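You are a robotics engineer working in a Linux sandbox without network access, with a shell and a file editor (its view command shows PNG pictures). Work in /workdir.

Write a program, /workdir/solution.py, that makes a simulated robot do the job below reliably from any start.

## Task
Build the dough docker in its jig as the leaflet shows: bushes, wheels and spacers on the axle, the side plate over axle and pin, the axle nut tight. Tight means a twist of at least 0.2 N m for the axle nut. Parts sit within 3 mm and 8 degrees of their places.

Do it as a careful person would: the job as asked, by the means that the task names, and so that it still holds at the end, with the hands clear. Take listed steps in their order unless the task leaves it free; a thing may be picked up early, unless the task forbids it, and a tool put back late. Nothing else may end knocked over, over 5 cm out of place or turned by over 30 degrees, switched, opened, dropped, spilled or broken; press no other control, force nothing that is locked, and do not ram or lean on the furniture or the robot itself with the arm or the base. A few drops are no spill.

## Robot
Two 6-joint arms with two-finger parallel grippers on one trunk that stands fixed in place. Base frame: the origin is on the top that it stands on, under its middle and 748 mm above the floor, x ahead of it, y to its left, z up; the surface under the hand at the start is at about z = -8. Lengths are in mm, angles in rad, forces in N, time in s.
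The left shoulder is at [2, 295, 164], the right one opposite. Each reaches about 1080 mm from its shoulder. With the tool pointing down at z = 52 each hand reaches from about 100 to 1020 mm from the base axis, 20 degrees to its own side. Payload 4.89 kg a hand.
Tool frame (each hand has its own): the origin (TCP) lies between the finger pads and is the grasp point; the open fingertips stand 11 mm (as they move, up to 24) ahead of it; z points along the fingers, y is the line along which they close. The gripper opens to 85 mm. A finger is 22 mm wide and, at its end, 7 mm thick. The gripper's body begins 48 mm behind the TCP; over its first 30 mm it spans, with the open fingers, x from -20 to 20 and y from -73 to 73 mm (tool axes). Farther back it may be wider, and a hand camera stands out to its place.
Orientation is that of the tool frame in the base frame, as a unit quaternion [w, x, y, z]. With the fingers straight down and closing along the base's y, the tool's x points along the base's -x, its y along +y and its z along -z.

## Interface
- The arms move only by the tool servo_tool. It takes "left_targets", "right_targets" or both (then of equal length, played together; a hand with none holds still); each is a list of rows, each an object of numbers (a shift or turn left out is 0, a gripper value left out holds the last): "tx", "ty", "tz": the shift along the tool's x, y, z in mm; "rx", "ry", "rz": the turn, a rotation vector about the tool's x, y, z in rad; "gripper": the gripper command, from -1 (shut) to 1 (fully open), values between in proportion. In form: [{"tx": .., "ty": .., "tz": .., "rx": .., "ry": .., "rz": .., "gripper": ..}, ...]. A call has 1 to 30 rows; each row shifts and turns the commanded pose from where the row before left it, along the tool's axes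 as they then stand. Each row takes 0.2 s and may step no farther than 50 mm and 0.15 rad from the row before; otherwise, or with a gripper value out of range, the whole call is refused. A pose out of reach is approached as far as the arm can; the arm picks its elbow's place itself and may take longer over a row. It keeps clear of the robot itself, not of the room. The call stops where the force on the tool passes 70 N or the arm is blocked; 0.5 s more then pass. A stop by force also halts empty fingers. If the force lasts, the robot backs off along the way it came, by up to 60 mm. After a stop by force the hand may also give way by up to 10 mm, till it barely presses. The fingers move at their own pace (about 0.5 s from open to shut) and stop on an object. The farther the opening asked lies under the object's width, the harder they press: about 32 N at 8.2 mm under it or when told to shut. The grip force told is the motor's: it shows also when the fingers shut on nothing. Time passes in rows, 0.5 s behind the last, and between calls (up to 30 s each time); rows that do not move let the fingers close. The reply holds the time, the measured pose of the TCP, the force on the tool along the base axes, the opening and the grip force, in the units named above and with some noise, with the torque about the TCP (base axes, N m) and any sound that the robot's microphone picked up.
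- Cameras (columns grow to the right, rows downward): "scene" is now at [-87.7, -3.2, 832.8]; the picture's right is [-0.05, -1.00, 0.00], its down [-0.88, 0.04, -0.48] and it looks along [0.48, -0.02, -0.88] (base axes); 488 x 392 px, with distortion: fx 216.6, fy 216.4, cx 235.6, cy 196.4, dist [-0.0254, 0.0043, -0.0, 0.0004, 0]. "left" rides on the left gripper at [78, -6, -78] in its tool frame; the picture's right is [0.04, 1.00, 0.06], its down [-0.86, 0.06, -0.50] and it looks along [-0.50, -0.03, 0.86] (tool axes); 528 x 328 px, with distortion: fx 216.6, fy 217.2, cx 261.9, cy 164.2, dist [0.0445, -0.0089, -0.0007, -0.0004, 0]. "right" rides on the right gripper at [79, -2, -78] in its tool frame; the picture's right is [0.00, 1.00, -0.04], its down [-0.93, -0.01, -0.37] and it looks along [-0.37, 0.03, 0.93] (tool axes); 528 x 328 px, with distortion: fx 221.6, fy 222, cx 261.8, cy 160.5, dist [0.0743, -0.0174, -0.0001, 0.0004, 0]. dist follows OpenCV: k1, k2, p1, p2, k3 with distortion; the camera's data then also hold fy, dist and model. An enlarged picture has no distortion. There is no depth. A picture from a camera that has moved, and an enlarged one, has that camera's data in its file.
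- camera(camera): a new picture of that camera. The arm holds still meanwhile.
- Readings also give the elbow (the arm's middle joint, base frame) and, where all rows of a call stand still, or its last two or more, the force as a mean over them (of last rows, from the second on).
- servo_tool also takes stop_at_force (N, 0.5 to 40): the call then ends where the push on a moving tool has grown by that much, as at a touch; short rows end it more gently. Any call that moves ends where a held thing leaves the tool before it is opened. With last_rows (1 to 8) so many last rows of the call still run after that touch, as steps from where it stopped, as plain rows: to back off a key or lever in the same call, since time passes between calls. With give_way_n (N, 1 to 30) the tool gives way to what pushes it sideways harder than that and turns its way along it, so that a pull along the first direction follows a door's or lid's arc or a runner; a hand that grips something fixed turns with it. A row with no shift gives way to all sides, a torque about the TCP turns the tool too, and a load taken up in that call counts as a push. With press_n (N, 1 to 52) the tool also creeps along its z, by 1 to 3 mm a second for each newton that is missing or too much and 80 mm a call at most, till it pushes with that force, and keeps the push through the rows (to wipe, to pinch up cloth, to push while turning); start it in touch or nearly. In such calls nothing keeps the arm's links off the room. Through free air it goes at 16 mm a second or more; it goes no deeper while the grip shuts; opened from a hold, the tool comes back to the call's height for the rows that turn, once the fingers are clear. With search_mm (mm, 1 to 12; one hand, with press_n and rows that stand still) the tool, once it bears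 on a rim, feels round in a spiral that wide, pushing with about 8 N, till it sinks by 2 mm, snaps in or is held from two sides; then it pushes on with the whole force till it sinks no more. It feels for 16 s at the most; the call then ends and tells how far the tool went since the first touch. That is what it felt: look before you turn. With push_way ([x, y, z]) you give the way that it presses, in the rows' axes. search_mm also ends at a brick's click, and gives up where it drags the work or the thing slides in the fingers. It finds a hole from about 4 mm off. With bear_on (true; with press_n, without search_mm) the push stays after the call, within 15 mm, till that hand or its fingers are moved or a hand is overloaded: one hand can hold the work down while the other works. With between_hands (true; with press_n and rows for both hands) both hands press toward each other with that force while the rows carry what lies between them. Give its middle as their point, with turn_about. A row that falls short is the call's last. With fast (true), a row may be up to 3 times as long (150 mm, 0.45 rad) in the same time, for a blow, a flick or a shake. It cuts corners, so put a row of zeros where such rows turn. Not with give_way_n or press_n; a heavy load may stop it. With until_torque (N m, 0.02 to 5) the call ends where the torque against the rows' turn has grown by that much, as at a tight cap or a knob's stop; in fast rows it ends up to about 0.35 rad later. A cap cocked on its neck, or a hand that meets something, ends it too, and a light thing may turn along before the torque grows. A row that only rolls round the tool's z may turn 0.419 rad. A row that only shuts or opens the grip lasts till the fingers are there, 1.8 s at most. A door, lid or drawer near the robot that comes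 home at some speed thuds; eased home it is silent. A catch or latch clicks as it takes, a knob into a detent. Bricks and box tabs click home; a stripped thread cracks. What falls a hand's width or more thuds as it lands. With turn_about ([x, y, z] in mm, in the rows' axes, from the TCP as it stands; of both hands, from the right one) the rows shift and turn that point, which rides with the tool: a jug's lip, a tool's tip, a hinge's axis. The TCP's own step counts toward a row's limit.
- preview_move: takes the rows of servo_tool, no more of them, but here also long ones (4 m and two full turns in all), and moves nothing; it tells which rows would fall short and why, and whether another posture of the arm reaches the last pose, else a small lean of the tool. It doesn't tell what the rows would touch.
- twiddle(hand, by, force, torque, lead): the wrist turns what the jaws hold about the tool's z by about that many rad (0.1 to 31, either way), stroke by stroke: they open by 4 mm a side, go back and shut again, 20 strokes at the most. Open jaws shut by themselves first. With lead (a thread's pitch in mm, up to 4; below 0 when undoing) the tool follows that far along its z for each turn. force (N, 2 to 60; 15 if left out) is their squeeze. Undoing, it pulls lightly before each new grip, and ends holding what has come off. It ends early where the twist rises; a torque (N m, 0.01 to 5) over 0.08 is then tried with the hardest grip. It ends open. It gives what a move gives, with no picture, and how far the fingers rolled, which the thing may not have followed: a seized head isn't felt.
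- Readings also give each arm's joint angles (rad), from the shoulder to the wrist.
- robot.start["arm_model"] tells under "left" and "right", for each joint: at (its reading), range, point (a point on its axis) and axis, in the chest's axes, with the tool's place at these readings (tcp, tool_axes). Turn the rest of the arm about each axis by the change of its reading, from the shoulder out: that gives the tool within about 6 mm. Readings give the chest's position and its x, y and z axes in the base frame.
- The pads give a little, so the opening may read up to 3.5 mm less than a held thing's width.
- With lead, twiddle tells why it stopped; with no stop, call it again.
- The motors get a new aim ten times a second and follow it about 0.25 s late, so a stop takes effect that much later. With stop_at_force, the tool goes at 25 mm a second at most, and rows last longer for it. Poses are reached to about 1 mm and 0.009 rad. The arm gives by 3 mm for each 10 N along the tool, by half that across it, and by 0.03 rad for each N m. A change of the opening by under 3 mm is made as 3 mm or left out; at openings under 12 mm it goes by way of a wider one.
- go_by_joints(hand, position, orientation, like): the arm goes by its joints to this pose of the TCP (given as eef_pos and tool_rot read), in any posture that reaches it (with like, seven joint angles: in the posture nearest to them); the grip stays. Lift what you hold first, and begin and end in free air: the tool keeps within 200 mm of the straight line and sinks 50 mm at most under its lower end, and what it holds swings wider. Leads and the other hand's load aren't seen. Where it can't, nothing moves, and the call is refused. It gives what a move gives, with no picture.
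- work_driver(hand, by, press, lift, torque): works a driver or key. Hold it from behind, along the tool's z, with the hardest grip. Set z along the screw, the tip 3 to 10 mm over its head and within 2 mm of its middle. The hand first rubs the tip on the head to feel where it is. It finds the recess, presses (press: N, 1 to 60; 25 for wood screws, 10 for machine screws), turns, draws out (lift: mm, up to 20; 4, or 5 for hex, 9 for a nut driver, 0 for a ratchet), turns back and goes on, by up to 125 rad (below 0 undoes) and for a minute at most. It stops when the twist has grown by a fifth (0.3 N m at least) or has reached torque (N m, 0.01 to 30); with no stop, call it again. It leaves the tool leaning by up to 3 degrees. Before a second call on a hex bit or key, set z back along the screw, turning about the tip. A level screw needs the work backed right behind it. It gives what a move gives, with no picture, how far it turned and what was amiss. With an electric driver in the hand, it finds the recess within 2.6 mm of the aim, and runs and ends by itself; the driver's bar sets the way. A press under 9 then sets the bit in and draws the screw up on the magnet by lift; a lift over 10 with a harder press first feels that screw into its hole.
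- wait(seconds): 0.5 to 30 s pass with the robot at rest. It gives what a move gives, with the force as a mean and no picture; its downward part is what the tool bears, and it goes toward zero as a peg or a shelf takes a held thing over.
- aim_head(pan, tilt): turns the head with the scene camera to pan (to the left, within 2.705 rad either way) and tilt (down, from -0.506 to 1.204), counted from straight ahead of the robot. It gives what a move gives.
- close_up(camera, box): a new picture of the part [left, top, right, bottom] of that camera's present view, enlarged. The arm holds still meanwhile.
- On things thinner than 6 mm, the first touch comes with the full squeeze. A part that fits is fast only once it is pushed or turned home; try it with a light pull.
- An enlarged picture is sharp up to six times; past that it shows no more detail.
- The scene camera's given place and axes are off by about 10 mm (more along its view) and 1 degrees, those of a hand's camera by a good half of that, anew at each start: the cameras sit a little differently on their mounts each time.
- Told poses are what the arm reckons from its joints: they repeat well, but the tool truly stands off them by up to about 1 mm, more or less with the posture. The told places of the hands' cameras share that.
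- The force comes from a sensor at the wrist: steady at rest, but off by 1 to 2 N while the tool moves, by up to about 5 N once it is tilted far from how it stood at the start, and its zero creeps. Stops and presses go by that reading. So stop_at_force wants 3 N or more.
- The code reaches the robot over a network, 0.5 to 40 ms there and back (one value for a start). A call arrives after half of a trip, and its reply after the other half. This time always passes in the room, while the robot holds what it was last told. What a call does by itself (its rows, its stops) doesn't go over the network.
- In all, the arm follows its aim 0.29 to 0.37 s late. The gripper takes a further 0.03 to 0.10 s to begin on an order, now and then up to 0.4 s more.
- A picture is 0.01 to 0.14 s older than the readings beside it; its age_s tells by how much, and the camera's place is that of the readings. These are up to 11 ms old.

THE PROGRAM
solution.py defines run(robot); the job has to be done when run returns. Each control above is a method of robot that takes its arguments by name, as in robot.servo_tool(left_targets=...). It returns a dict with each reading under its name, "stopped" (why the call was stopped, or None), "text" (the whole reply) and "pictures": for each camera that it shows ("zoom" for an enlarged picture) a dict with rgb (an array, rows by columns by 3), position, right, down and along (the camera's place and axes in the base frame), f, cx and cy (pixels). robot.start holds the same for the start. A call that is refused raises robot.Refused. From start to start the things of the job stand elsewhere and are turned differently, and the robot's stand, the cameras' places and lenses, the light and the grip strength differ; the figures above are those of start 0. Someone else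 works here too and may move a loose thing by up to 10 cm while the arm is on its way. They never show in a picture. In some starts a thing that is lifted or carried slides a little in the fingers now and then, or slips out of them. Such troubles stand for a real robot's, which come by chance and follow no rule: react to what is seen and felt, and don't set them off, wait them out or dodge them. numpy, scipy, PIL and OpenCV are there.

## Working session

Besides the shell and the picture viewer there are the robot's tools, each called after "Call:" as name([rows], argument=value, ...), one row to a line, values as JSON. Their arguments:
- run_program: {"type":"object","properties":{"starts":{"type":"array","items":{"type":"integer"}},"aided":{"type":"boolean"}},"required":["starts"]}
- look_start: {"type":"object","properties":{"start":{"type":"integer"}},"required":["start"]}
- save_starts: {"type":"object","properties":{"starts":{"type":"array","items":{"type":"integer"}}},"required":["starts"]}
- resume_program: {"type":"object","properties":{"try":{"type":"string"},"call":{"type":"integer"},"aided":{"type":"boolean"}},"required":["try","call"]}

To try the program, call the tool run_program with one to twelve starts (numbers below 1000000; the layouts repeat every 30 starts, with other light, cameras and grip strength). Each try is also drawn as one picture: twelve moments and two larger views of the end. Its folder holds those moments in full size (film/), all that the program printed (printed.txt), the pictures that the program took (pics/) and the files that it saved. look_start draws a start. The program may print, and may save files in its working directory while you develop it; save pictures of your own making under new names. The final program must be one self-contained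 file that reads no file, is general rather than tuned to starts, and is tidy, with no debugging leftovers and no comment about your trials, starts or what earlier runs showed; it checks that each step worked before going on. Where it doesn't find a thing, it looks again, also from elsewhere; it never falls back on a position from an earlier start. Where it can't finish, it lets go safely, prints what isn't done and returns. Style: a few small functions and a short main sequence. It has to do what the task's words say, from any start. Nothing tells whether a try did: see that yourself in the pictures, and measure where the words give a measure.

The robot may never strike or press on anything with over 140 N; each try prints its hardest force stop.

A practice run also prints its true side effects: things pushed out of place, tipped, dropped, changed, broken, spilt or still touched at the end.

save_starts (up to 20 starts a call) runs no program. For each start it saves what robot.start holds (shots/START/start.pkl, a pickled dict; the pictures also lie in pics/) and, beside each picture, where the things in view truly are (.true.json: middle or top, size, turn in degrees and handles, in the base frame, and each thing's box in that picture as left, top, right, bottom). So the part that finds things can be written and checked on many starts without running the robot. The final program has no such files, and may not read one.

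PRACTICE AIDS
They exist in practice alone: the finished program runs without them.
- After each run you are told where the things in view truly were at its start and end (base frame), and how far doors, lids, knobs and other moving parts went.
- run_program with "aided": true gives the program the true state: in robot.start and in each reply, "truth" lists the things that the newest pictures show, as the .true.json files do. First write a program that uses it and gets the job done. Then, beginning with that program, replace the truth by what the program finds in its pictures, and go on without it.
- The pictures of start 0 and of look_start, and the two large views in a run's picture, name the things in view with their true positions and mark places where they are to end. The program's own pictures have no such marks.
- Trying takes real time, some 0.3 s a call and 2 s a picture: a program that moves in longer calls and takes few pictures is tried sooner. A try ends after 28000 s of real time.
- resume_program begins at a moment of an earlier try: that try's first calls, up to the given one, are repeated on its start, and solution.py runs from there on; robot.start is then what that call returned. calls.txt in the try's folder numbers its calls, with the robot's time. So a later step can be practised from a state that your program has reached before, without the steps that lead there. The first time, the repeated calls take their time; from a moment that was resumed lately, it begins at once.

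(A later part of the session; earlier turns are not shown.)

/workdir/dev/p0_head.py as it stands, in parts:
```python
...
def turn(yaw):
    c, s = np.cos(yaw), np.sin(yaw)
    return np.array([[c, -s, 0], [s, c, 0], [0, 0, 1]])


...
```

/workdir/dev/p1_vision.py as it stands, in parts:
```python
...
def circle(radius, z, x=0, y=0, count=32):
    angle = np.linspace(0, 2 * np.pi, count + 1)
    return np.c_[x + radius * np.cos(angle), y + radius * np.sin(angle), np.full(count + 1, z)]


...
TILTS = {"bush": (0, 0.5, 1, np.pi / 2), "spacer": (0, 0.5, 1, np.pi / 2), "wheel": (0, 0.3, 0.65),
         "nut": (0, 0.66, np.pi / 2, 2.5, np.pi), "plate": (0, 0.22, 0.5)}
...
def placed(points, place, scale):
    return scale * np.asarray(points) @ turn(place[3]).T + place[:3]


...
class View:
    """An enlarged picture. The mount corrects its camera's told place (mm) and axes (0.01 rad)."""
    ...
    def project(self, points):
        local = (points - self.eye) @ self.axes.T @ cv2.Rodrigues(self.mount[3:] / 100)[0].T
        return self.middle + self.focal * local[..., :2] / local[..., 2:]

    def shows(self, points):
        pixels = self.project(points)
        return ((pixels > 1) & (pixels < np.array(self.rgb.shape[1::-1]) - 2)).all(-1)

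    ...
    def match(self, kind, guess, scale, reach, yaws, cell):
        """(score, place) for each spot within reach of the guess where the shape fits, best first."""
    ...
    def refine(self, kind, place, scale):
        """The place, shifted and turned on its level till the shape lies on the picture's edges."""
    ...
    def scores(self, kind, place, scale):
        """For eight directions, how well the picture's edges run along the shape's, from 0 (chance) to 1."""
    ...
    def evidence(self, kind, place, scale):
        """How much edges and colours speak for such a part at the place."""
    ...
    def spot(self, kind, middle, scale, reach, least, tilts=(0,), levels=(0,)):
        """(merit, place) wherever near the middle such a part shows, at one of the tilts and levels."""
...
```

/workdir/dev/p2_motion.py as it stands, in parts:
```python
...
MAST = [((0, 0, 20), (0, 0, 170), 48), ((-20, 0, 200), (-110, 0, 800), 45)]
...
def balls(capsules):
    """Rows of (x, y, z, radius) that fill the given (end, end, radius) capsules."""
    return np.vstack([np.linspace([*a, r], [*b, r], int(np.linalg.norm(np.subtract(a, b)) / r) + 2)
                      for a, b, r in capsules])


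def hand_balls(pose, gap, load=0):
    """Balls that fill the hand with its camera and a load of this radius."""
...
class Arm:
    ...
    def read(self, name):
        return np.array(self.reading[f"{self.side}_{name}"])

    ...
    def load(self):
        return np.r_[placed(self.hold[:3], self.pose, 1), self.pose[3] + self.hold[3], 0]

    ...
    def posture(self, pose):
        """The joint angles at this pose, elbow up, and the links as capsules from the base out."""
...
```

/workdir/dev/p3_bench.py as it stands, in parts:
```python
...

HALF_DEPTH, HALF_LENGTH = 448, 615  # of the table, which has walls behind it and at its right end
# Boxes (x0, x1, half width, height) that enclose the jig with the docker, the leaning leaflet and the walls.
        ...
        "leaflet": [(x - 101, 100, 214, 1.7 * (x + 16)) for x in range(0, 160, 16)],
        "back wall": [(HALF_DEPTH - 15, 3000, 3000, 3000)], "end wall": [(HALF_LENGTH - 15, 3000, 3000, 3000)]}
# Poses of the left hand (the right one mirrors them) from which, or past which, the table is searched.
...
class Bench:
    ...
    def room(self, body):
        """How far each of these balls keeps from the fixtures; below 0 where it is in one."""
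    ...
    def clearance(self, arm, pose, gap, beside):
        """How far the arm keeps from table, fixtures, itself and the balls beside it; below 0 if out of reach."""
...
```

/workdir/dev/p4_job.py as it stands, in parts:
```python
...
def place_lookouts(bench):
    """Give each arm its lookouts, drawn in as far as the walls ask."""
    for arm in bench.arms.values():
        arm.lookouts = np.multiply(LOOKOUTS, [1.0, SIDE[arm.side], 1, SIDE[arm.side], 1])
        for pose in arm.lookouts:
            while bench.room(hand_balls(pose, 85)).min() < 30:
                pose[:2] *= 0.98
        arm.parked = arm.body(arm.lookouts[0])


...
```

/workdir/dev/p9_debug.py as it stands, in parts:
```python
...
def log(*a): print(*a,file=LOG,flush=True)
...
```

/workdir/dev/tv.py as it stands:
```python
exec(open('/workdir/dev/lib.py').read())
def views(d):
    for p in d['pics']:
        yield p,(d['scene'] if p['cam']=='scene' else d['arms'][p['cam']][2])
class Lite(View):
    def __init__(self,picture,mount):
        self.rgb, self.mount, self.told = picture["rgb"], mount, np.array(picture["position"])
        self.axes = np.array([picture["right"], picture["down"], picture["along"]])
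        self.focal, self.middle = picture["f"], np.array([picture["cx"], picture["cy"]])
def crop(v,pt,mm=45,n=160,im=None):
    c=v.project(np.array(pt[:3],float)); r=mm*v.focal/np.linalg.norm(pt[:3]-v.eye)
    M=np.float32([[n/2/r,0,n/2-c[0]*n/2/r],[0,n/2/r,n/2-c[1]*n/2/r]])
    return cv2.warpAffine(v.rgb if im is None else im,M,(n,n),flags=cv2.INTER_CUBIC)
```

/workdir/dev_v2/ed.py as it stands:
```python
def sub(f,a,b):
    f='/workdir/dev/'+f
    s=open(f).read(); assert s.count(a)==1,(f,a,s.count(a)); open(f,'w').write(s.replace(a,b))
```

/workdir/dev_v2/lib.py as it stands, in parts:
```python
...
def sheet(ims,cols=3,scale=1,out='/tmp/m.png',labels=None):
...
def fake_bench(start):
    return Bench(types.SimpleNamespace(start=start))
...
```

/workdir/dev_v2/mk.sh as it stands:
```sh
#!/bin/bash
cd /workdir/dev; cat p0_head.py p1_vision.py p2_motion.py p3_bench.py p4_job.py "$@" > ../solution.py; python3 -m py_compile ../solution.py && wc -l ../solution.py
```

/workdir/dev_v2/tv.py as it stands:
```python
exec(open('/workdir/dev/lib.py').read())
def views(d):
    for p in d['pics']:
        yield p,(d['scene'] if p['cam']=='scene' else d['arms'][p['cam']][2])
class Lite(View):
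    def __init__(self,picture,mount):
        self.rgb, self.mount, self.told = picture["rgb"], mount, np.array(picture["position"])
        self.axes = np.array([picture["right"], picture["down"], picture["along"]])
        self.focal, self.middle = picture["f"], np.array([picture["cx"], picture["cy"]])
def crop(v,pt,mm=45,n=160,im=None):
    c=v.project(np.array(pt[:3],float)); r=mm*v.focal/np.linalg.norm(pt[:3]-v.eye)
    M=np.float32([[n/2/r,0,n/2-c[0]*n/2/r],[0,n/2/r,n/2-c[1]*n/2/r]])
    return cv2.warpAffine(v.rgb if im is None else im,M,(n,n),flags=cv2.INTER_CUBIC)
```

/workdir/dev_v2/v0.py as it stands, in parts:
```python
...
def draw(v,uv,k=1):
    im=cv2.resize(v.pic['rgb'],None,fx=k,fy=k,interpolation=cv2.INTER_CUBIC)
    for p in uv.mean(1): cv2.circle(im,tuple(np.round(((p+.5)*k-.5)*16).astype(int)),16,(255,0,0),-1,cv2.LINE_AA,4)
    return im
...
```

View /tmp/m.png

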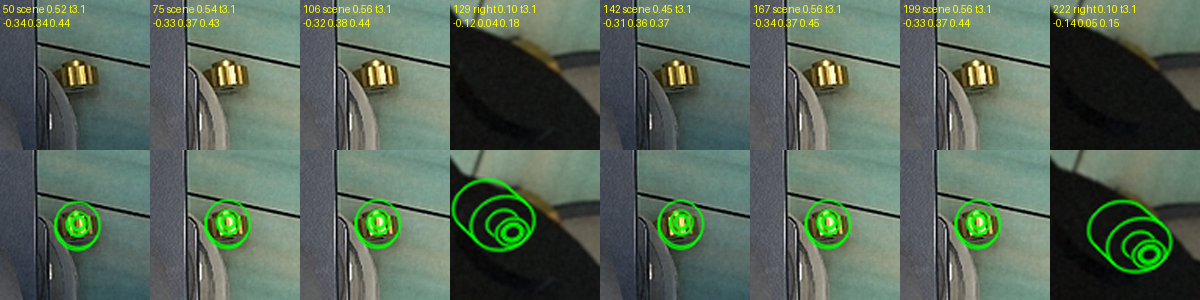

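```bash
cd /workdir/dev; cat > /tmp/t.py <<'EOF'
exec(open('/workdir/dev/tv.py').read())
ims=[]
for run in ('019_start4','018_start3'):
    d=pickle.load(open(f'/workdir/runs/{run}/dbg.pkl','rb')); p=d['pics'][0]; v=Lite(p,d['scene']); im=np.uint8(255*(v.rgb/255.)**0.6); T=d['table']; print(T,im.shape)
    for off,z,col in [(0,0,(255,255,0))]+[(o,-748-T[2],c) for o,c in ((0,(255,0,0)),(60,(0,255,0)),(120,(0,128,255)))]:
        pts=v.project(placed([(x,-HALF_LENGTH-off,z) for x in np.arange(-800 if z else -448,449,56)],T,1))
        for q in pts: cv2.circle(im,tuple(np.int32(q)),1,col,-1)
    ims.append(im[im.shape[0]//4:,im.shape[1]//2:])
sheet(ims,2,1.8)
EOF
python3 /tmp/t.py
```

```text
[352.   -16.    -1.2   -0.18   0.  ] (392, 488, 3)
[356.   -68.    -5.07   0.03   0.  ] (392, 488, 3)
```

View /tmp/m.png

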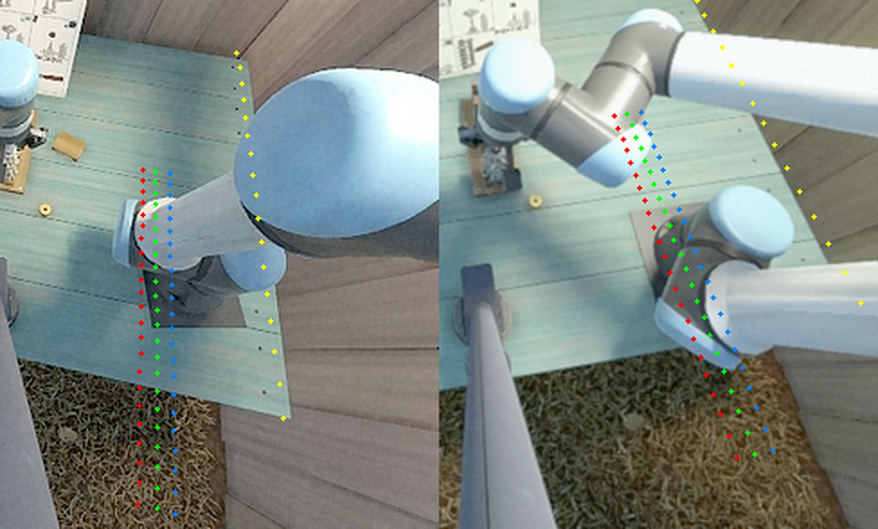

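```bash
cd /workdir/dev; cat > /tmp/t.py <<'EOF'
exec(open('/workdir/dev/tv.py').read())
TAB={0:(315,-75,-.1),1:(352,-62,.06),2:(365,-87,-.22),3:(365,-63,.03),4:(353,-25,-.19),5:(278,-63,-.03),6:(327,63,-.25),7:(327,-12,.1),9:(390,-38,-.16),10:(340,75,.16),11:(340,25,.09)}
ims=[]
for n,t in TAB.items():
    p=pickle.load(open(f'/workdir/shots/{n}/start.pkl','rb'))['pictures']['scene']; v=Lite(p,np.zeros(6)); T=np.array([t[0],t[1],-5,t[2],0])
    K=np.array([[p['f'],0,p['cx']],[0,p['f'],p['cy']],[0,0,1]]); im=np.uint8(255*(cv2.undistort(v.rgb,K,np.array(p['dist']))/255.)**0.6)
    for off,z,col in [(0,0,(255,255,0))]+[(o,-748-T[2],c) for o,c in ((0,(255,0,0)),(200,(0,255,0)))]:
        for q in v.project(placed([(x,-HALF_LENGTH-off,z) for x in np.arange(-1000 if z else -448,-300 if z else 449,56)],T,1)): cv2.circle(im,tuple(np.int32(q)),1,col,-1)
    ims.append(im[200:,260:])
sheet(ims,6,1,labels=list(TAB))
EOF
python3 /tmp/t.py; grep -h "passes\|blocked\|over 70\|force on the tool pass" /workdir/runs/013*/log.txt | cut -c1-200 | head
```

```text
   461 servo l t667 1  [369.2, 294.5, 19.8] F [-0.3, 0.0, 1.2] gap 17.6 32.6 stopped in row 1 (left hand): the force on the tool passed its limit at 70 N (the readings are from after the stop); the co
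   788 servo r t1201 1  [394.5, -72.1, 106.4] F [-0.5, -1.5, 4.0] gap 38.7 0.7 stopped in row 1 (right hand): the force on the tool passed its limit at 87 N (the readings are from after the stop); the
!  approach Trouble('stopped in row 1 (right hand): the force on the tool passed its limit at 87 N (the readings are from after the stop); the commanded pose is now the measured one')
   844 servo l t1284 1  [410.7, -69.2, 94.0] F [3.0, 3.5, 3.4] gap 49.5 0.2 stopped in row 1 (left hand): the force on the tool passed its limit at 77 N (the readings are from after the stop); the com
!  take Trouble('stopped in row 1 (left hand): the force on the tool passed its limit at 77 N (the readings are from after the stop); the commanded pose is now the measured one')
   1000 servo r t1509 1  [385.3, -93.7, 105.5] F [-0.1, -1.7, 3.4] gap 39.6 0.3 stopped in row 1 (right hand): the force on the tool passed its limit at 87 N (the readings are from after the stop); th
!  approach Trouble('stopped in row 1 (right hand): the force on the tool passed its limit at 87 N (the readings are from after the stop); the commanded pose is now the measured one')
   200 servo r t293 10  [589.9, -547.1, 197.5] F [-2.8, 0.4, 2.1] gap 85.1 0.2 stopped in row 9 (right hand): the force on the tool passed its limit at 143 N (the readings are from after the stop); th
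!  approach Trouble('stopped in row 9 (right hand): the force on the tool passed its limit at 143 N (the readings are from after the stop); the commanded pose is now the measured one')
   508 servo r t781 18  [283.1, -590.2, 97.4] F [-1.3, 2.1, -0.8] gap 31.1 0.1 stopped in row 16 (right hand): the arm was blocked (forearm on something outside); the commanded pose is now the measure
```

View /tmp/m.png

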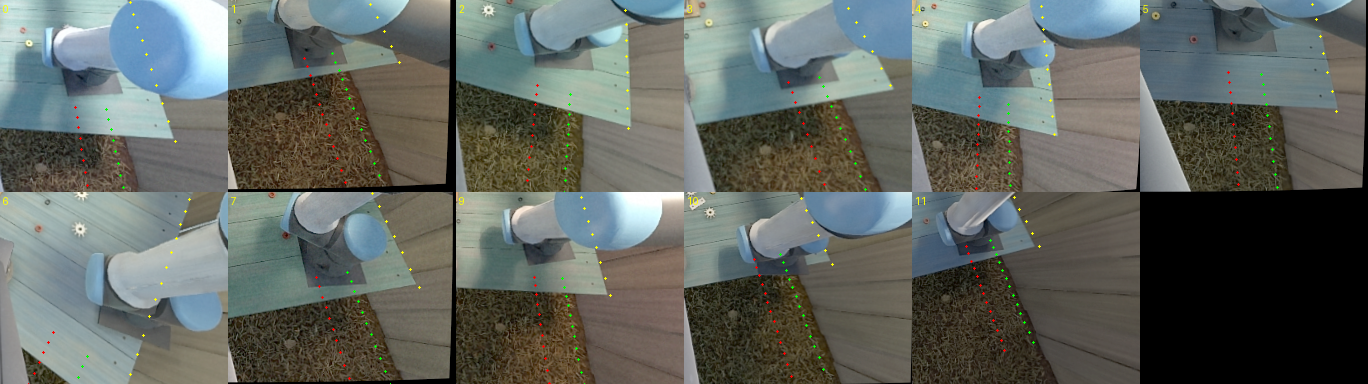

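```bash
cd /workdir/dev; grep -n -B4 -A3 "^   508 servo\|^   200 servo" ../runs/013_start6/log.txt | cut -c1-140 | grep -v SURVEY; grep "blocked\|passed" ../runs/013_start6/log.txt | grep servo | cut -c1-60,100-200; cat > /tmp/t.py <<'EOF'
exec(open('/workdir/dev/tv.py').read())
b=fake_bench(pickle.load(open('/workdir/shots/6/start.pkl','rb'))); a=b.arms['right']; T=np.array([327,63,-5,-.25,0])
for P in ([283,-590,97],[590,-547,197]):
  for yaw,lean in ((0,0),(-1.5,0),(0,.5),(0,-.5),(1.5,.5),(-1.5,.5)):
    L=a.posture(np.r_[P,yaw,lean])[1]; out=[]
    for l in L[2:]:
        B=balls([l]); loc=(B[:,:3]-T[:3])@turn(T[3]); out.append((round((-loc[:,1]+B[:,3]).max()-615),round((loc[:,0]+B[:,3]).max()-448)))
    print(P,yaw,lean,out)
EOF
python3 /tmp/t.py
```

```text
97-!  approach Trouble('the nut is not where it was seen')
98-> approach (nut)
99-   183 servo l t259 11  [498.6, 400.7, 400.7] F [-0.8, 0.4, -0.5] gap 38.1 0.0  
101:   200 servo r t293 10  [589.9, -547.1, 197.5] F [-2.8, 0.4, 2.1] gap 85.1 0.2 stopped in row 9 (right hand): the force on the tool pass
102-!  approach Trouble('stopped in row 9 (right hand): the force on the tool passed its limit at 143 N (the readings are from after the sto
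103-> approach (nut)
104-   202 servo r t295 7  [500.4, -400.5, 400.8] F [-0.8, -1.6, -0.8] gap 85.1 0.1  ['stops so far: 1, the hardest at 143 N']
--
230-   502 servo r t774 1  [275.2, -591.5, 95.9] F [-0.6, -1.1, -0.2] gap 31.1 0.1  ['stops so far: 1, the hardest at 143 N']
231-  SIGHT 503 nut [266.9 -593.7 -8.7 0.53 1.57] -> ('[-5.5 -3.2 0.0 4.70 1.57]', 'score 0.67')
232-   505 servo r t776 2  [325.2, -591.4, 115.8] F [-0.8, -1.1, -0.6] gap 31.1 0.0  ['stops so far: 1, the hardest at 143 N']
233-  SIGHT 506 nut [261.4 -596.9 -8.7 5.23 1.57] -> ('[6.6 -11.6 0.0 -3.22 1.57]', 'score 0.55')
234:   508 servo r t781 18  [283.1, -590.2, 97.4] F [-1.3, 2.1, -0.8] gap 31.1 0.1 stopped in row 16 (right hand): the arm was blocked (fore
235-!  approach Trouble('stopped in row 16 (right hand): the arm was blocked (forearm on something outside); the commanded pose is now the m
236-> approach (nut)
237-   510 servo r t784 12  [500.6, -399.7, 400.6] F [1.3, -0.4, -0.7] gap 31.1 0.1  ['hardest press of base, trunk or arm so far: 47 N', 's
   200 servo r t293 10  [589.9, -547.1, 197.5] F [-2.8, 0.4,ght hand): the force on the tool passed its limit at 143 N (the readings are from after the stop); th
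   508 servo r t781 18  [283.1, -590.2, 97.4] F [-1.3, 2.1, ight hand): the arm was blocked (forearm on something outside); the commanded pose is now the measure
   527 servo r t816 12  [301.5, -566.1, 132.5] F [-2.2, 2.1,right hand): the arm was blocked (forearm on something outside); the commanded pose is now the measur
   577 servo r t906 17  [330.4, -590.4, 131.4] F [-0.3, 1.8,ight hand): the arm was blocked (forearm on something outside); the commanded pose is now the measure
   596 servo r t941 12  [349.4, -559.0, 170.3] F [-2.1, 2.2,right hand): the arm was blocked (forearm on something outside); the commanded pose is now the measur
   615 servo r t973 11  [599.4, -558.6, 178.4] F [-2.7, 0.6,ight hand): the force on the tool passed its limit at 168 N (the readings are from after the stop); t
   634 servo r t1007 12  [351.2, -561.7, 170.7] F [-2.1, 1.2right hand): the arm was blocked (forearm on something outside); the commanded pose is now the measur
   653 servo r t1040 11  [599.5, -558.4, 181.1] F [-0.8, 0.4right hand): the force on the tool passed its limit at 122 N (the readings are from after the stop); 
[283, -590, 97] 0 0 [(-115, -427), (-183, -530), (71, -449), (85, -346), (77, -281)]
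[283, -590, 97] -1.5 0 [(-115, -427), (-183, -530), (71, -449), (85, -346), (77, -281)]
[283, -590, 97] 0 0.5 [(-145, -460), (-68, -488), (97, -323), (115, -250), (48, -169)]
[283, -590, 97] 0 -0.5 [(-40, -398), (-344, -409), (10, -534), (15, -405), (105, -393)]
[283, -590, 97] 1.5 0.5 [(-144, -459), (-138, -593), (11, -456), (28, -383), (-38, -302)]
[283, -590, 97] -1.5 0.5 [(-102, -418), (-90, -438), (173, -405), (185, -294), (187, -244)]
[590, -547, 197] 0 0 [(-148, -441), (-31, -431), (53, -127), (73, -95), (-41, 6)]
[590, -547, 197] -1.5 0 [(-148, -441), (-31, -431), (53, -127), (73, -95), (-41, 6)]
[590, -547, 197] 0 0.5 [(-139, -341), (-20, -332), (37, 5), (56, 27), (-70, 118)]
[590, -547, 197] 0 -0.5 [(-158, -486), (-46, -479), (68, -243), (87, -195), (-12, -107)]
[590, -547, 197] 1.5 0.5 [(-165, -456), (-44, -448), (-36, -123), (-16, -117), (-155, -15)]
[590, -547, 197] -1.5 0.5 [(-112, -379), (0, -368), (143, -100), (162, -47), (69, 42)]
```

```bash
cd /workdir/dev; cat > /tmp/e.py <<'EOF'
import sys; sys.path.insert(0,'/workdir/dev')
from ed import sub
sub('p3_bench.py','[(HALF_LENGTH - 15, 3000','[(HALF_LENGTH + 60, 3000')
sub('p3_bench.py','which has walls behind it and at its right end','which has walls behind it and beyond its right end')
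sub('p4_job.py','''        for pose in arm.lookouts:
            while bench.room(hand_balls(pose, 85)).min() < 30:
''','''        for pose, _ in itertools.product(arm.lookouts, range(15)):
            if bench.clearance(arm, pose, 85, balls(MAST)) < 30:
''')
EOF
python3 /tmp/e.py; cat > /tmp/t.py <<'EOF'
exec(open('/workdir/dev/tv.py').read())
d=pickle.load(open('/workdir/runs/019_start4/dbg.pkl','rb')); sc=d['fix']['jig'][1]; z=d['fix']['jig'][0][2]; ims=[]
p=[p for p in d['pics'] if p['call']==106][0]; v=View(p,d['scene']); yaws=np.arange(0,np.pi,.2)
for h in (yaws,yaws+np.pi):
  for reach,cell in ((12,.4),(140,.8)):
    for s,pl in v.match('nut',np.array([37,-53,z,0,np.pi/2]),sc,reach,h,cell)[:3]:
        pl=v.refine('nut',pl,sc); print(reach,round(s,2),pl,v.evidence('nut',pl,sc),v.scores('nut',pl,sc))
for yaw in (0.1,3.24):
    pl=np.array([38.,-53,z,yaw,np.pi/2]); pl=v.refine('nut',pl,sc); print(pl,v.evidence('nut',pl,sc),v.scores('nut',pl,sc)); im=v.rgb.copy(); draw(im,v,'nut',pl,sc); ims+=[crop(v,pl,n=300,im=im,mm=30)]
L=np.log(v.rgb+5.)@[.2,.8,-1]; ims+=[crop(v,pl,n=300,mm=30),crop(v,pl,n=300,mm=30,im=np.uint8(np.dstack([np.clip(L*200+50,0,255)]*3)))]
sheet(ims,4)
EOF
python3 /tmp/t.py
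```

```text
12 0.49 [ 38.55 -53.01  -1.2    1.51   1.57] 0.379176146539149 [0.31 0.33 0.7  0.76 0.74 0.36 0.29 0.3 ]
12 0.47 [ 38.16 -54.83  -1.2    1.3    1.57] 0.32058908697078425 [0.24 0.24 0.41 0.67 0.67 0.56 0.24 0.23]
12 0.45 [ 38.31 -50.46  -1.2    1.7    1.57] 0.3974091209634773 [0.34 0.42 0.65 0.66 0.56 0.35 0.35 0.35]
140 0.59 [ 38.45 -53.21  -1.2    1.48   1.57] 0.3826063053387107 [0.31 0.33 0.68 0.74 0.73 0.4  0.29 0.3 ]
140 0.5 [-89.34  67.49  -1.2    1.39   1.57] 0.003877256670575528 [-0.01  0.03  0.14  0.12  0.11  0.02 -0.04 -0.03]
140 0.5 [-94.72  85.5   -1.2    1.18   1.57] 0.2625163139379961 [0.41 0.4  0.34 0.21 0.21 0.21 0.36 0.41]
12 0.42 [ 37.1  -58.5   -1.2    4.53   1.57] 0.4220271806358422 [0.37 0.37 0.54 0.71 0.71 0.46 0.36 0.37]
12 0.41 [ 36.44 -55.79  -1.2    4.36   1.57] 0.22574166291118497 [0.14 0.15 0.21 0.56 0.57 0.51 0.17 0.14]
12 0.41 [ 38.02 -55.06  -1.2    4.45   1.57] 0.3425844028755354 [0.27 0.27 0.4  0.68 0.69 0.53 0.27 0.27]
140 0.54 [ 38.15 -54.67  -1.2    4.51   1.57] 0.3785939855627204 [0.3  0.3  0.51 0.73 0.73 0.48 0.3  0.3 ]
140 0.53 [ 37.33 -58.64  -1.2    4.52   1.57] 0.41922480728703 [0.36 0.36 0.53 0.73 0.73 0.48 0.35 0.36]
140 0.51 [-95.16  62.84  -1.2    4.15   1.57] 0.4753169804890074 [0.43 0.43 0.43 0.58 0.68 0.67 0.54 0.43]
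[ 36.9  -52.99  -1.2    0.2    1.57] 0.18726529352209634 [ 0.32  0.07  0.04  0.01 -0.04  0.24  0.64  0.67]
[ 36.85 -54.24  -1.2    3.34   1.57] 0.20470467507961557 [ 0.37  0.03 -0.   -0.02 -0.01  0.34  0.66  0.69]
```

View /tmp/m.png

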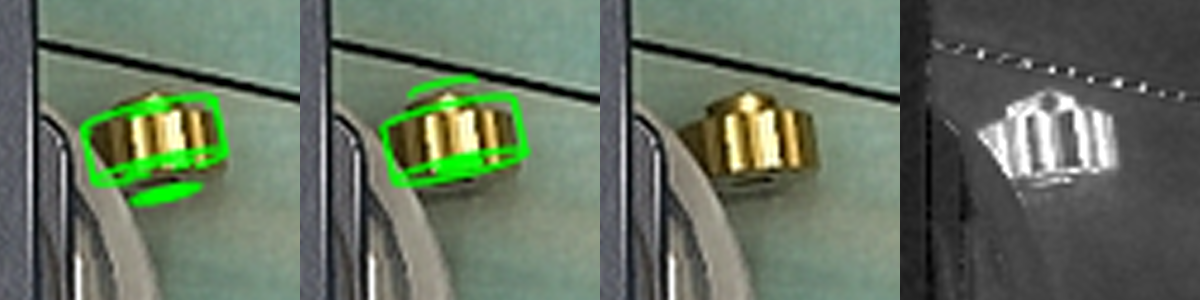

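```bash
cd /workdir/dev; cat > nutset.py <<'EOF'
exec(open('/workdir/dev/tv.py').read())
from collections import Counter
S=[];C=Counter()
for f in sorted(glob.glob('/workdir/runs/*/dbg.pkl')):
    d=pickle.load(open(f,'rb'))
    if 'jig' not in d['fix']: continue
    for p in d['pics']:
        for t in p.get('truth') or []:
            if 'nut' in t['name'] and t['centre'][2]<35:
                if not S: print(t)
                m=d['scene'] if p['cam']=='scene' else d['arms'][p['cam']][2]; v=Lite(p,m); P=np.array(t['centre'],float)
                res=v.focal/np.linalg.norm(P-v.eye); key=(f.split('/')[-2],tuple(np.round(P/5)),t['tilt'],p['cam']=='scene',res>2)
                if res>0.75 and v.shows(P+[[15,0,0],[-15,0,0],[0,15,0],[0,-15,0]]).all() and C[key]<(3 if t['tilt']>10 and res>2 else 1):
                    C[key]+=1; S.append(dict(pic={k:x for k,x in p.items() if k!='truth'},mount=m,P=P,t=t,res=res,scale=d['fix']['jig'][1],z=d['fix']['jig'][0][2],name=key[0][1:3]+'_%d'%p['call']))
S.sort(key=lambda s:s['t']['tilt'])
pickle.dump(S,open('/workdir/dev/nuts.pkl','wb')); print(len(S))
sheet([crop(Lite(s['pic'],s['mount']),s['P'],n=110,mm=26) for s in S],12,labels=['%s %d %.1f'%(s['name'],s['t']['tilt'],s['res']) for s in S])
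EOF
python3 nutset.py
```

```text
{'name': 'axle nut', 'centre': [149.0, -218.0, -1.0], 'size': [25.0, 24.0, 14.0], 'yaw': -153.0, 'tilt': 0, 'foot_top_z': [-8.0, 7.0]}
{'name': 'axle nut', 'centre': [149.0, -218.0, -1.0], 'size': [25.0, 24.0, 14.0], 'yaw': -153.0, 'tilt': 0, 'foot_top_z': [-8.0, 7.0]}
{'name': 'axle nut', 'centre': [149.0, -218.0, -1.0], 'size': [25.0, 24.0, 14.0], 'yaw': -153.0, 'tilt': 0, 'foot_top_z': [-8.0, 7.0]}
{'name': 'axle nut', 'centre': [149.0, -218.0, -1.0], 'size': [25.0, 24.0, 14.0], 'yaw': -153.0, 'tilt': 0, 'foot_top_z': [-8.0, 7.0]}
{'name': 'axle nut', 'centre': [149.0, -218.0, -1.0], 'size': [25.0, 24.0, 14.0], 'yaw': -153.0, 'tilt': 0, 'foot_top_z': [-8.0, 7.0]}
{'name': 'axle nut', 'centre': [149.0, -218.0, -1.0], 'size': [25.0, 24.0, 14.0], 'yaw': -153.0, 'tilt': 0, 'foot_top_z': [-8.0, 7.0]}
{'name': 'axle nut', 'centre': [149.0, -218.0, -1.0], 'size': [25.0, 24.0, 14.0], 'yaw': -153.0, 'tilt': 0, 'foot_top_z': [-8.0, 7.0]}
{'name': 'axle nut', 'centre': [149.0, -218.0, -1.0], 'size': [25.0, 24.0, 14.0], 'yaw': -153.0, 'tilt': 0, 'foot_top_z': [-8.0, 7.0]}
{'name': 'axle nut', 'centre': [149.0, -218.0, -1.0], 'size': [25.0, 24.0, 14.0], 'yaw': -153.0, 'tilt': 0, 'foot_top_z': [-8.0, 7.0]}
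{'name': 'axle nut', 'centre': [149.0, -218.0, -1.0], 'size': [25.0, 24.0, 14.0], 'yaw': -153.0, 'tilt': 0, 'foot_top_z': [-8.0, 7.0]}
{'name': 'axle nut', 'centre': [149.0, -218.0, -1.0], 'size': [25.0, 24.0, 14.0], 'yaw': -153.0, 'tilt': 0, 'foot_top_z': [-8.0, 7.0]}
{'name': 'axle nut', 'centre': [149.0, -218.0, -1.0], 'size': [25.0, 24.0, 14.0], 'yaw': -153.0, 'tilt': 0, 'foot_top_z': [-8.0, 7.0]}
{'name': 'axle nut', 'centre': [149.0, -218.0, -1.0], 'size': [25.0, 24.0, 14.0], 'yaw': -153.0, 'tilt': 0, 'foot_top_z': [-8.0, 7.0]}
{'name': 'axle nut', 'centre': [149.0, -218.0, -1.0], 'size': [25.0, 24.0, 14.0], 'yaw': -153.0, 'tilt': 0, 'foot_top_z': [-8.0, 7.0]}
{'name': 'axle nut', 'centre': [149.0, -218.0, -1.0], 'size': [25.0, 24.0, 14.0], 'yaw': -153.0, 'tilt': 0, 'foot_top_z': [-8.0, 7.0]}
{'name': 'axle nut', 'centre': [149.0, -218.0, -1.0], 'size': [25.0, 24.0, 14.0], 'yaw': -153.0, 'tilt': 0, 'foot_top_z': [-8.0, 7.0]}
{'name': 'axle nut', 'centre': [149.0, -218.0, -1.0], 'size': [25.0, 24.0, 14.0], 'yaw': -153.0, 'tilt': 0, 'foot_top_z': [-8.0, 7.0]}
{'name': 'axle nut', 'centre': [149.0, -218.0, -1.0], 'size': [25.0, 24.0, 14.0], 'yaw': -153.0, 'tilt': 0, 'foot_top_z': [-8.0, 7.0]}
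{'name': 'axle nut', 'centre': [149.0, -218.0, -1.0], 'size': [25.0, 24.0, 14.0], 'yaw': -153.0, 'tilt': 0, 'foot_top_z': [-8.0, 7.0]}
{'name': 'axle nut', 'centre': [149.0, -218.0, -1.0], 'size': [25.0, 24.0, 14.0], 'yaw': -153.0, 'tilt': 0, 'foot_top_z': [-8.0, 7.0]}
{'name': 'axle nut', 'centre': [149.0, -218.0, -1.0], 'size': [25.0, 24.0, 14.0], 'yaw': -153.0, 'tilt': 0, 'foot_top_z': [-8.0, 7.0]}
{'name': 'axle nut', 'centre': [149.0, -218.0, -1.0], 'size': [25.0, 24.0, 14.0], 'yaw': -153.0, 'tilt': 0, 'foot_top_z': [-8.0, 7.0]}
{'name': 'axle nut', 'centre': [149.0, -218.0, -1.0], 'size': [25.0, 24.0, 14.0], 'yaw': -153.0, 'tilt': 0, 'foot_top_z': [-8.0, 7.0]}
{'name': 'axle nut', 'centre': [149.0, -218.0, -1.0], 'size': [25.0, 24.0, 14.0], 'yaw': -153.0, 'tilt': 0, 'foot_top_z': [-8.0, 7.0]}
{'name': 'axle nut', 'centre': [149.0, -218.0, -1.0], 'size': [25.0, 24.0, 14.0], 'yaw': -153.0, 'tilt': 0, 'foot_top_z': [-8.0, 7.0]}
{'name': 'axle nut', 'centre': [149.0, -218.0, -1.0], 'size': [25.0, 24.0, 14.0], 'yaw': -153.0, 'tilt': 0, 'foot_top_z': [-8.0, 7.0]}
{'name': 'axle nut', 'centre': [149.0, -218.0, -1.0], 'size': [25.0, 24.0, 14.0], 'yaw': -153.0, 'tilt': 0, 'foot_top_z': [-8.0, 7.0]}
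{'name': 'axle nut', 'centre': [149.0, -218.0, -1.0], 'size': [25.0, 24.0, 14.0], 'yaw': -153.0, 'tilt': 0, 'foot_top_z': [-8.0, 7.0]}
{'name': 'axle nut', 'centre': [149.0, -218.0, -1.0], 'size': [25.0, 24.0, 14.0], 'yaw': -153.0, 'tilt': 0, 'foot_top_z': [-8.0, 7.0]}
{'name': 'axle nut', 'centre': [149.0, -218.0, -1.0], 'size': [25.0, 24.0, 14.0], 'yaw': -153.0, 'tilt': 0, 'foot_top_z': [-8.0, 7.0]}
{'name': 'axle nut', 'centre': [149.0, -218.0, -1.0], 'size': [25.0, 24.0, 14.0], 'yaw': -153.0, 'tilt': 0, 'foot_top_z': [-8.0, 7.0]}
{'name': 'axle nut', 'centre': [149.0, -218.0, -1.0], 'size': [25.0, 24.0, 14.0], 'yaw': -153.0, 'tilt': 0, 'foot_top_z': [-8.0, 7.0]}
66
```

View /tmp/m.png

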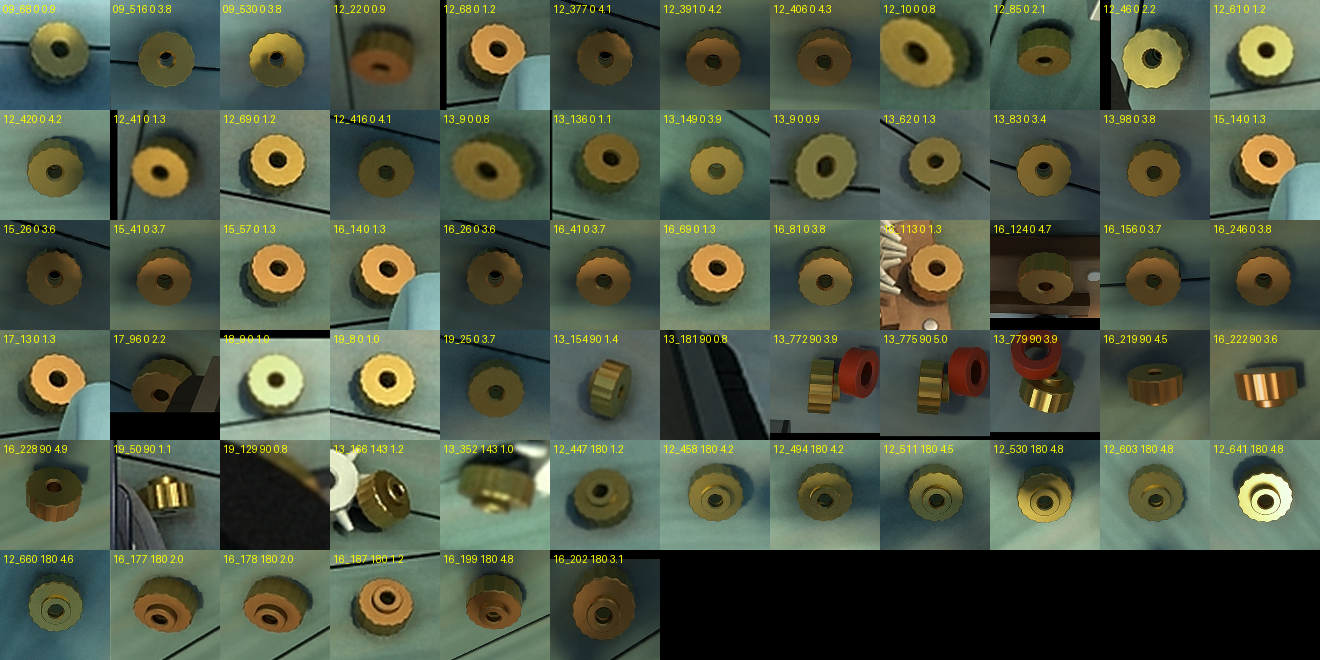

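```bash
cd /workdir/dev; cat > nuttest.py <<'EOF'
import os; os.environ['OMP_NUM_THREADS']='1'
exec(open('/workdir/dev/tv.py').read())
cv2.setNumThreads(1)
from multiprocessing import Pool
S=[s for s in pickle.load(open('/workdir/dev/nuts.pkl','rb')) if s['name'] not in('13_181','19_129','17_96')]
S=[s for i,s in enumerate(S) if s['t']['tilt'] or i%2==0 or s['P'][2]>15 or s['name']=='18_9']
def work(a):
    (k,lo,hi),s=a
    med=np.median(np.log(s['pic']['rgb']+5.)@[.2,.8,-1])
    def grad(rgb):
        rgb=rgb.astype(np.float32); y=np.clip((np.log(rgb+5)@np.float32([.2,.8,-1])-med-lo)/(hi-lo),0,1)*k
        smooth = cv2.GaussianBlur(np.dstack([np.sqrt(rgb + 8),y]).astype(np.float32), (0, 0), 1)
        x, y = cv2.Sobel(smooth, -1, 1, 0) / 8, cv2.Sobel(smooth, -1, 0, 1) / 8
        return (x * x).sum(2), (x * y).sum(2), (y * y).sum(2)
    globals()['gradients']=grad
    v=View(s['pic'],s['mount']); f=v.spot('nut',np.r_[s['P'][:2],s['t']['foot_top_z'][0] if s['P'][2]>15 else s['z']],s['scale'],25 if s['res']>2.5 else 40,0,TILTS['nut'])
    if not f: return 0,0,99,0
    ok=lambda p:abs(np.degrees(p[4])-s['t']['tilt'])<20 and np.linalg.norm((p[:3]-s['P'])[:2])<(4 if s['res']>2.5 else 8)
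    e,p=max(f,key=lambda e:e[0])
    return v.evidence('nut',p,s['scale']),max([e for e,p in f if ok(p)]+[0])-max([e for e,p in f if not ok(p)]+[0]),np.linalg.norm((p[:3]-s['P'])[:2]),p[3]
V=[(0,.1,.5),(8,.1,.5),(20,.1,.5),(20,.15,.8)]
with Pool(2) as P: R=[P.map(work,[(v,s) for s in S]) for v in V]
for i,s in enumerate(S):
    if 0<s['t']['tilt']<180 or min(r[i][1] for r in R)<0.05 or min(r[i][0] for r in R)<.8: print('%-7s %3d %.1f'%(s['name'],s['t']['tilt'],s['res']),' | '.join('%.2f %5.2f %3.1f %3.1f'%r[i] for r in R))
print([np.mean(r,0)[:2] for r in R],[np.median(r,0)[2].round(2) for r in R])
EOF
time python3 nuttest.py
```

```text
09_68     0 0.9 0.98  0.09 0.5 0.0 | 1.14  0.09 0.9 0.0 | 1.20  0.04 1.0 0.0 | 1.19  0.04 0.6 0.0
16_113    0 1.3 1.04  0.13 0.4 0.0 | 1.04  0.11 0.4 0.0 | 1.02  0.07 0.5 0.0 | 0.91 -0.01 0.8 0.0
17_13     0 1.3 0.97  0.07 1.1 0.0 | 1.02  0.09 1.0 0.0 | 1.07  0.05 1.1 0.0 | 1.05  0.02 1.1 0.0
18_9      0 1.0 0.98 -0.02 1.4 0.0 | 1.15  0.05 0.5 0.0 | 1.17  0.12 0.7 0.0 | 1.17  0.08 0.7 0.0
19_8      0 1.0 1.21  0.02 0.2 0.0 | 1.23  0.04 0.1 0.0 | 1.25  0.05 0.1 0.0 | 1.26  0.04 0.0 0.0
13_154   90 1.4 0.95  0.18 3.2 4.7 | 1.04  0.27 3.0 4.7 | 1.07  0.28 3.2 4.7 | 1.03  0.20 3.2 4.7
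13_772   90 3.9 0.65  0.16 1.9 1.6 | 0.65  0.15 1.8 1.6 | 0.66  0.14 1.9 1.6 | 0.85  0.27 3.0 4.6
13_775   90 5.0 0.62  0.35 3.8 4.6 | 0.60  0.06 2.5 1.5 | 0.61 -0.03 4.4 4.6 | 0.59  0.06 2.5 1.5
13_779   90 3.9 0.75  0.19 2.3 1.6 | 0.81  0.21 2.3 1.6 | 0.83  0.26 2.3 1.6 | 0.86  0.25 2.4 1.5
16_219   90 4.5 0.93  0.37 2.2 2.6 | 1.01  0.37 2.3 2.6 | 1.00  0.38 2.3 2.6 | 1.02  0.37 2.3 2.6
16_222   90 3.6 0.91  0.27 1.5 2.6 | 0.95  0.27 1.5 2.6 | 0.94  0.26 1.5 2.6 | 0.95  0.26 1.4 2.6
16_228   90 4.9 1.08  0.29 2.6 2.6 | 1.11  0.28 2.5 2.5 | 1.10  0.25 2.6 2.5 | 1.11  0.27 2.6 2.5
19_50    90 1.1 0.43 -0.03 1.5 0.0 | 0.76  0.16 1.8 3.3 | 0.80  0.15 2.2 3.3 | 0.78  0.14 2.3 3.3
13_166  143 1.2 0.94 -0.00 0.6 5.0 | 0.99 -0.01 0.7 4.9 | 1.02 -0.07 0.6 5.0 | 1.04 -0.12 0.4 5.0
13_352  143 1.0 0.74 -0.69 3.9 5.2 | 0.82  0.18 3.9 1.8 | 0.88  0.21 3.3 1.8 | 0.80  0.10 5.8 2.0
[array([1.03, 0.17]), array([1.09, 0.19]), array([1.09, 0.18]), array([1.09, 0.18])] [np.float64(0.75), np.float64(0.71), np.float64(0.68), np.float64(0.76)]
real	0m59.578s
user	1m51.102s
sys	0m0.672s
```

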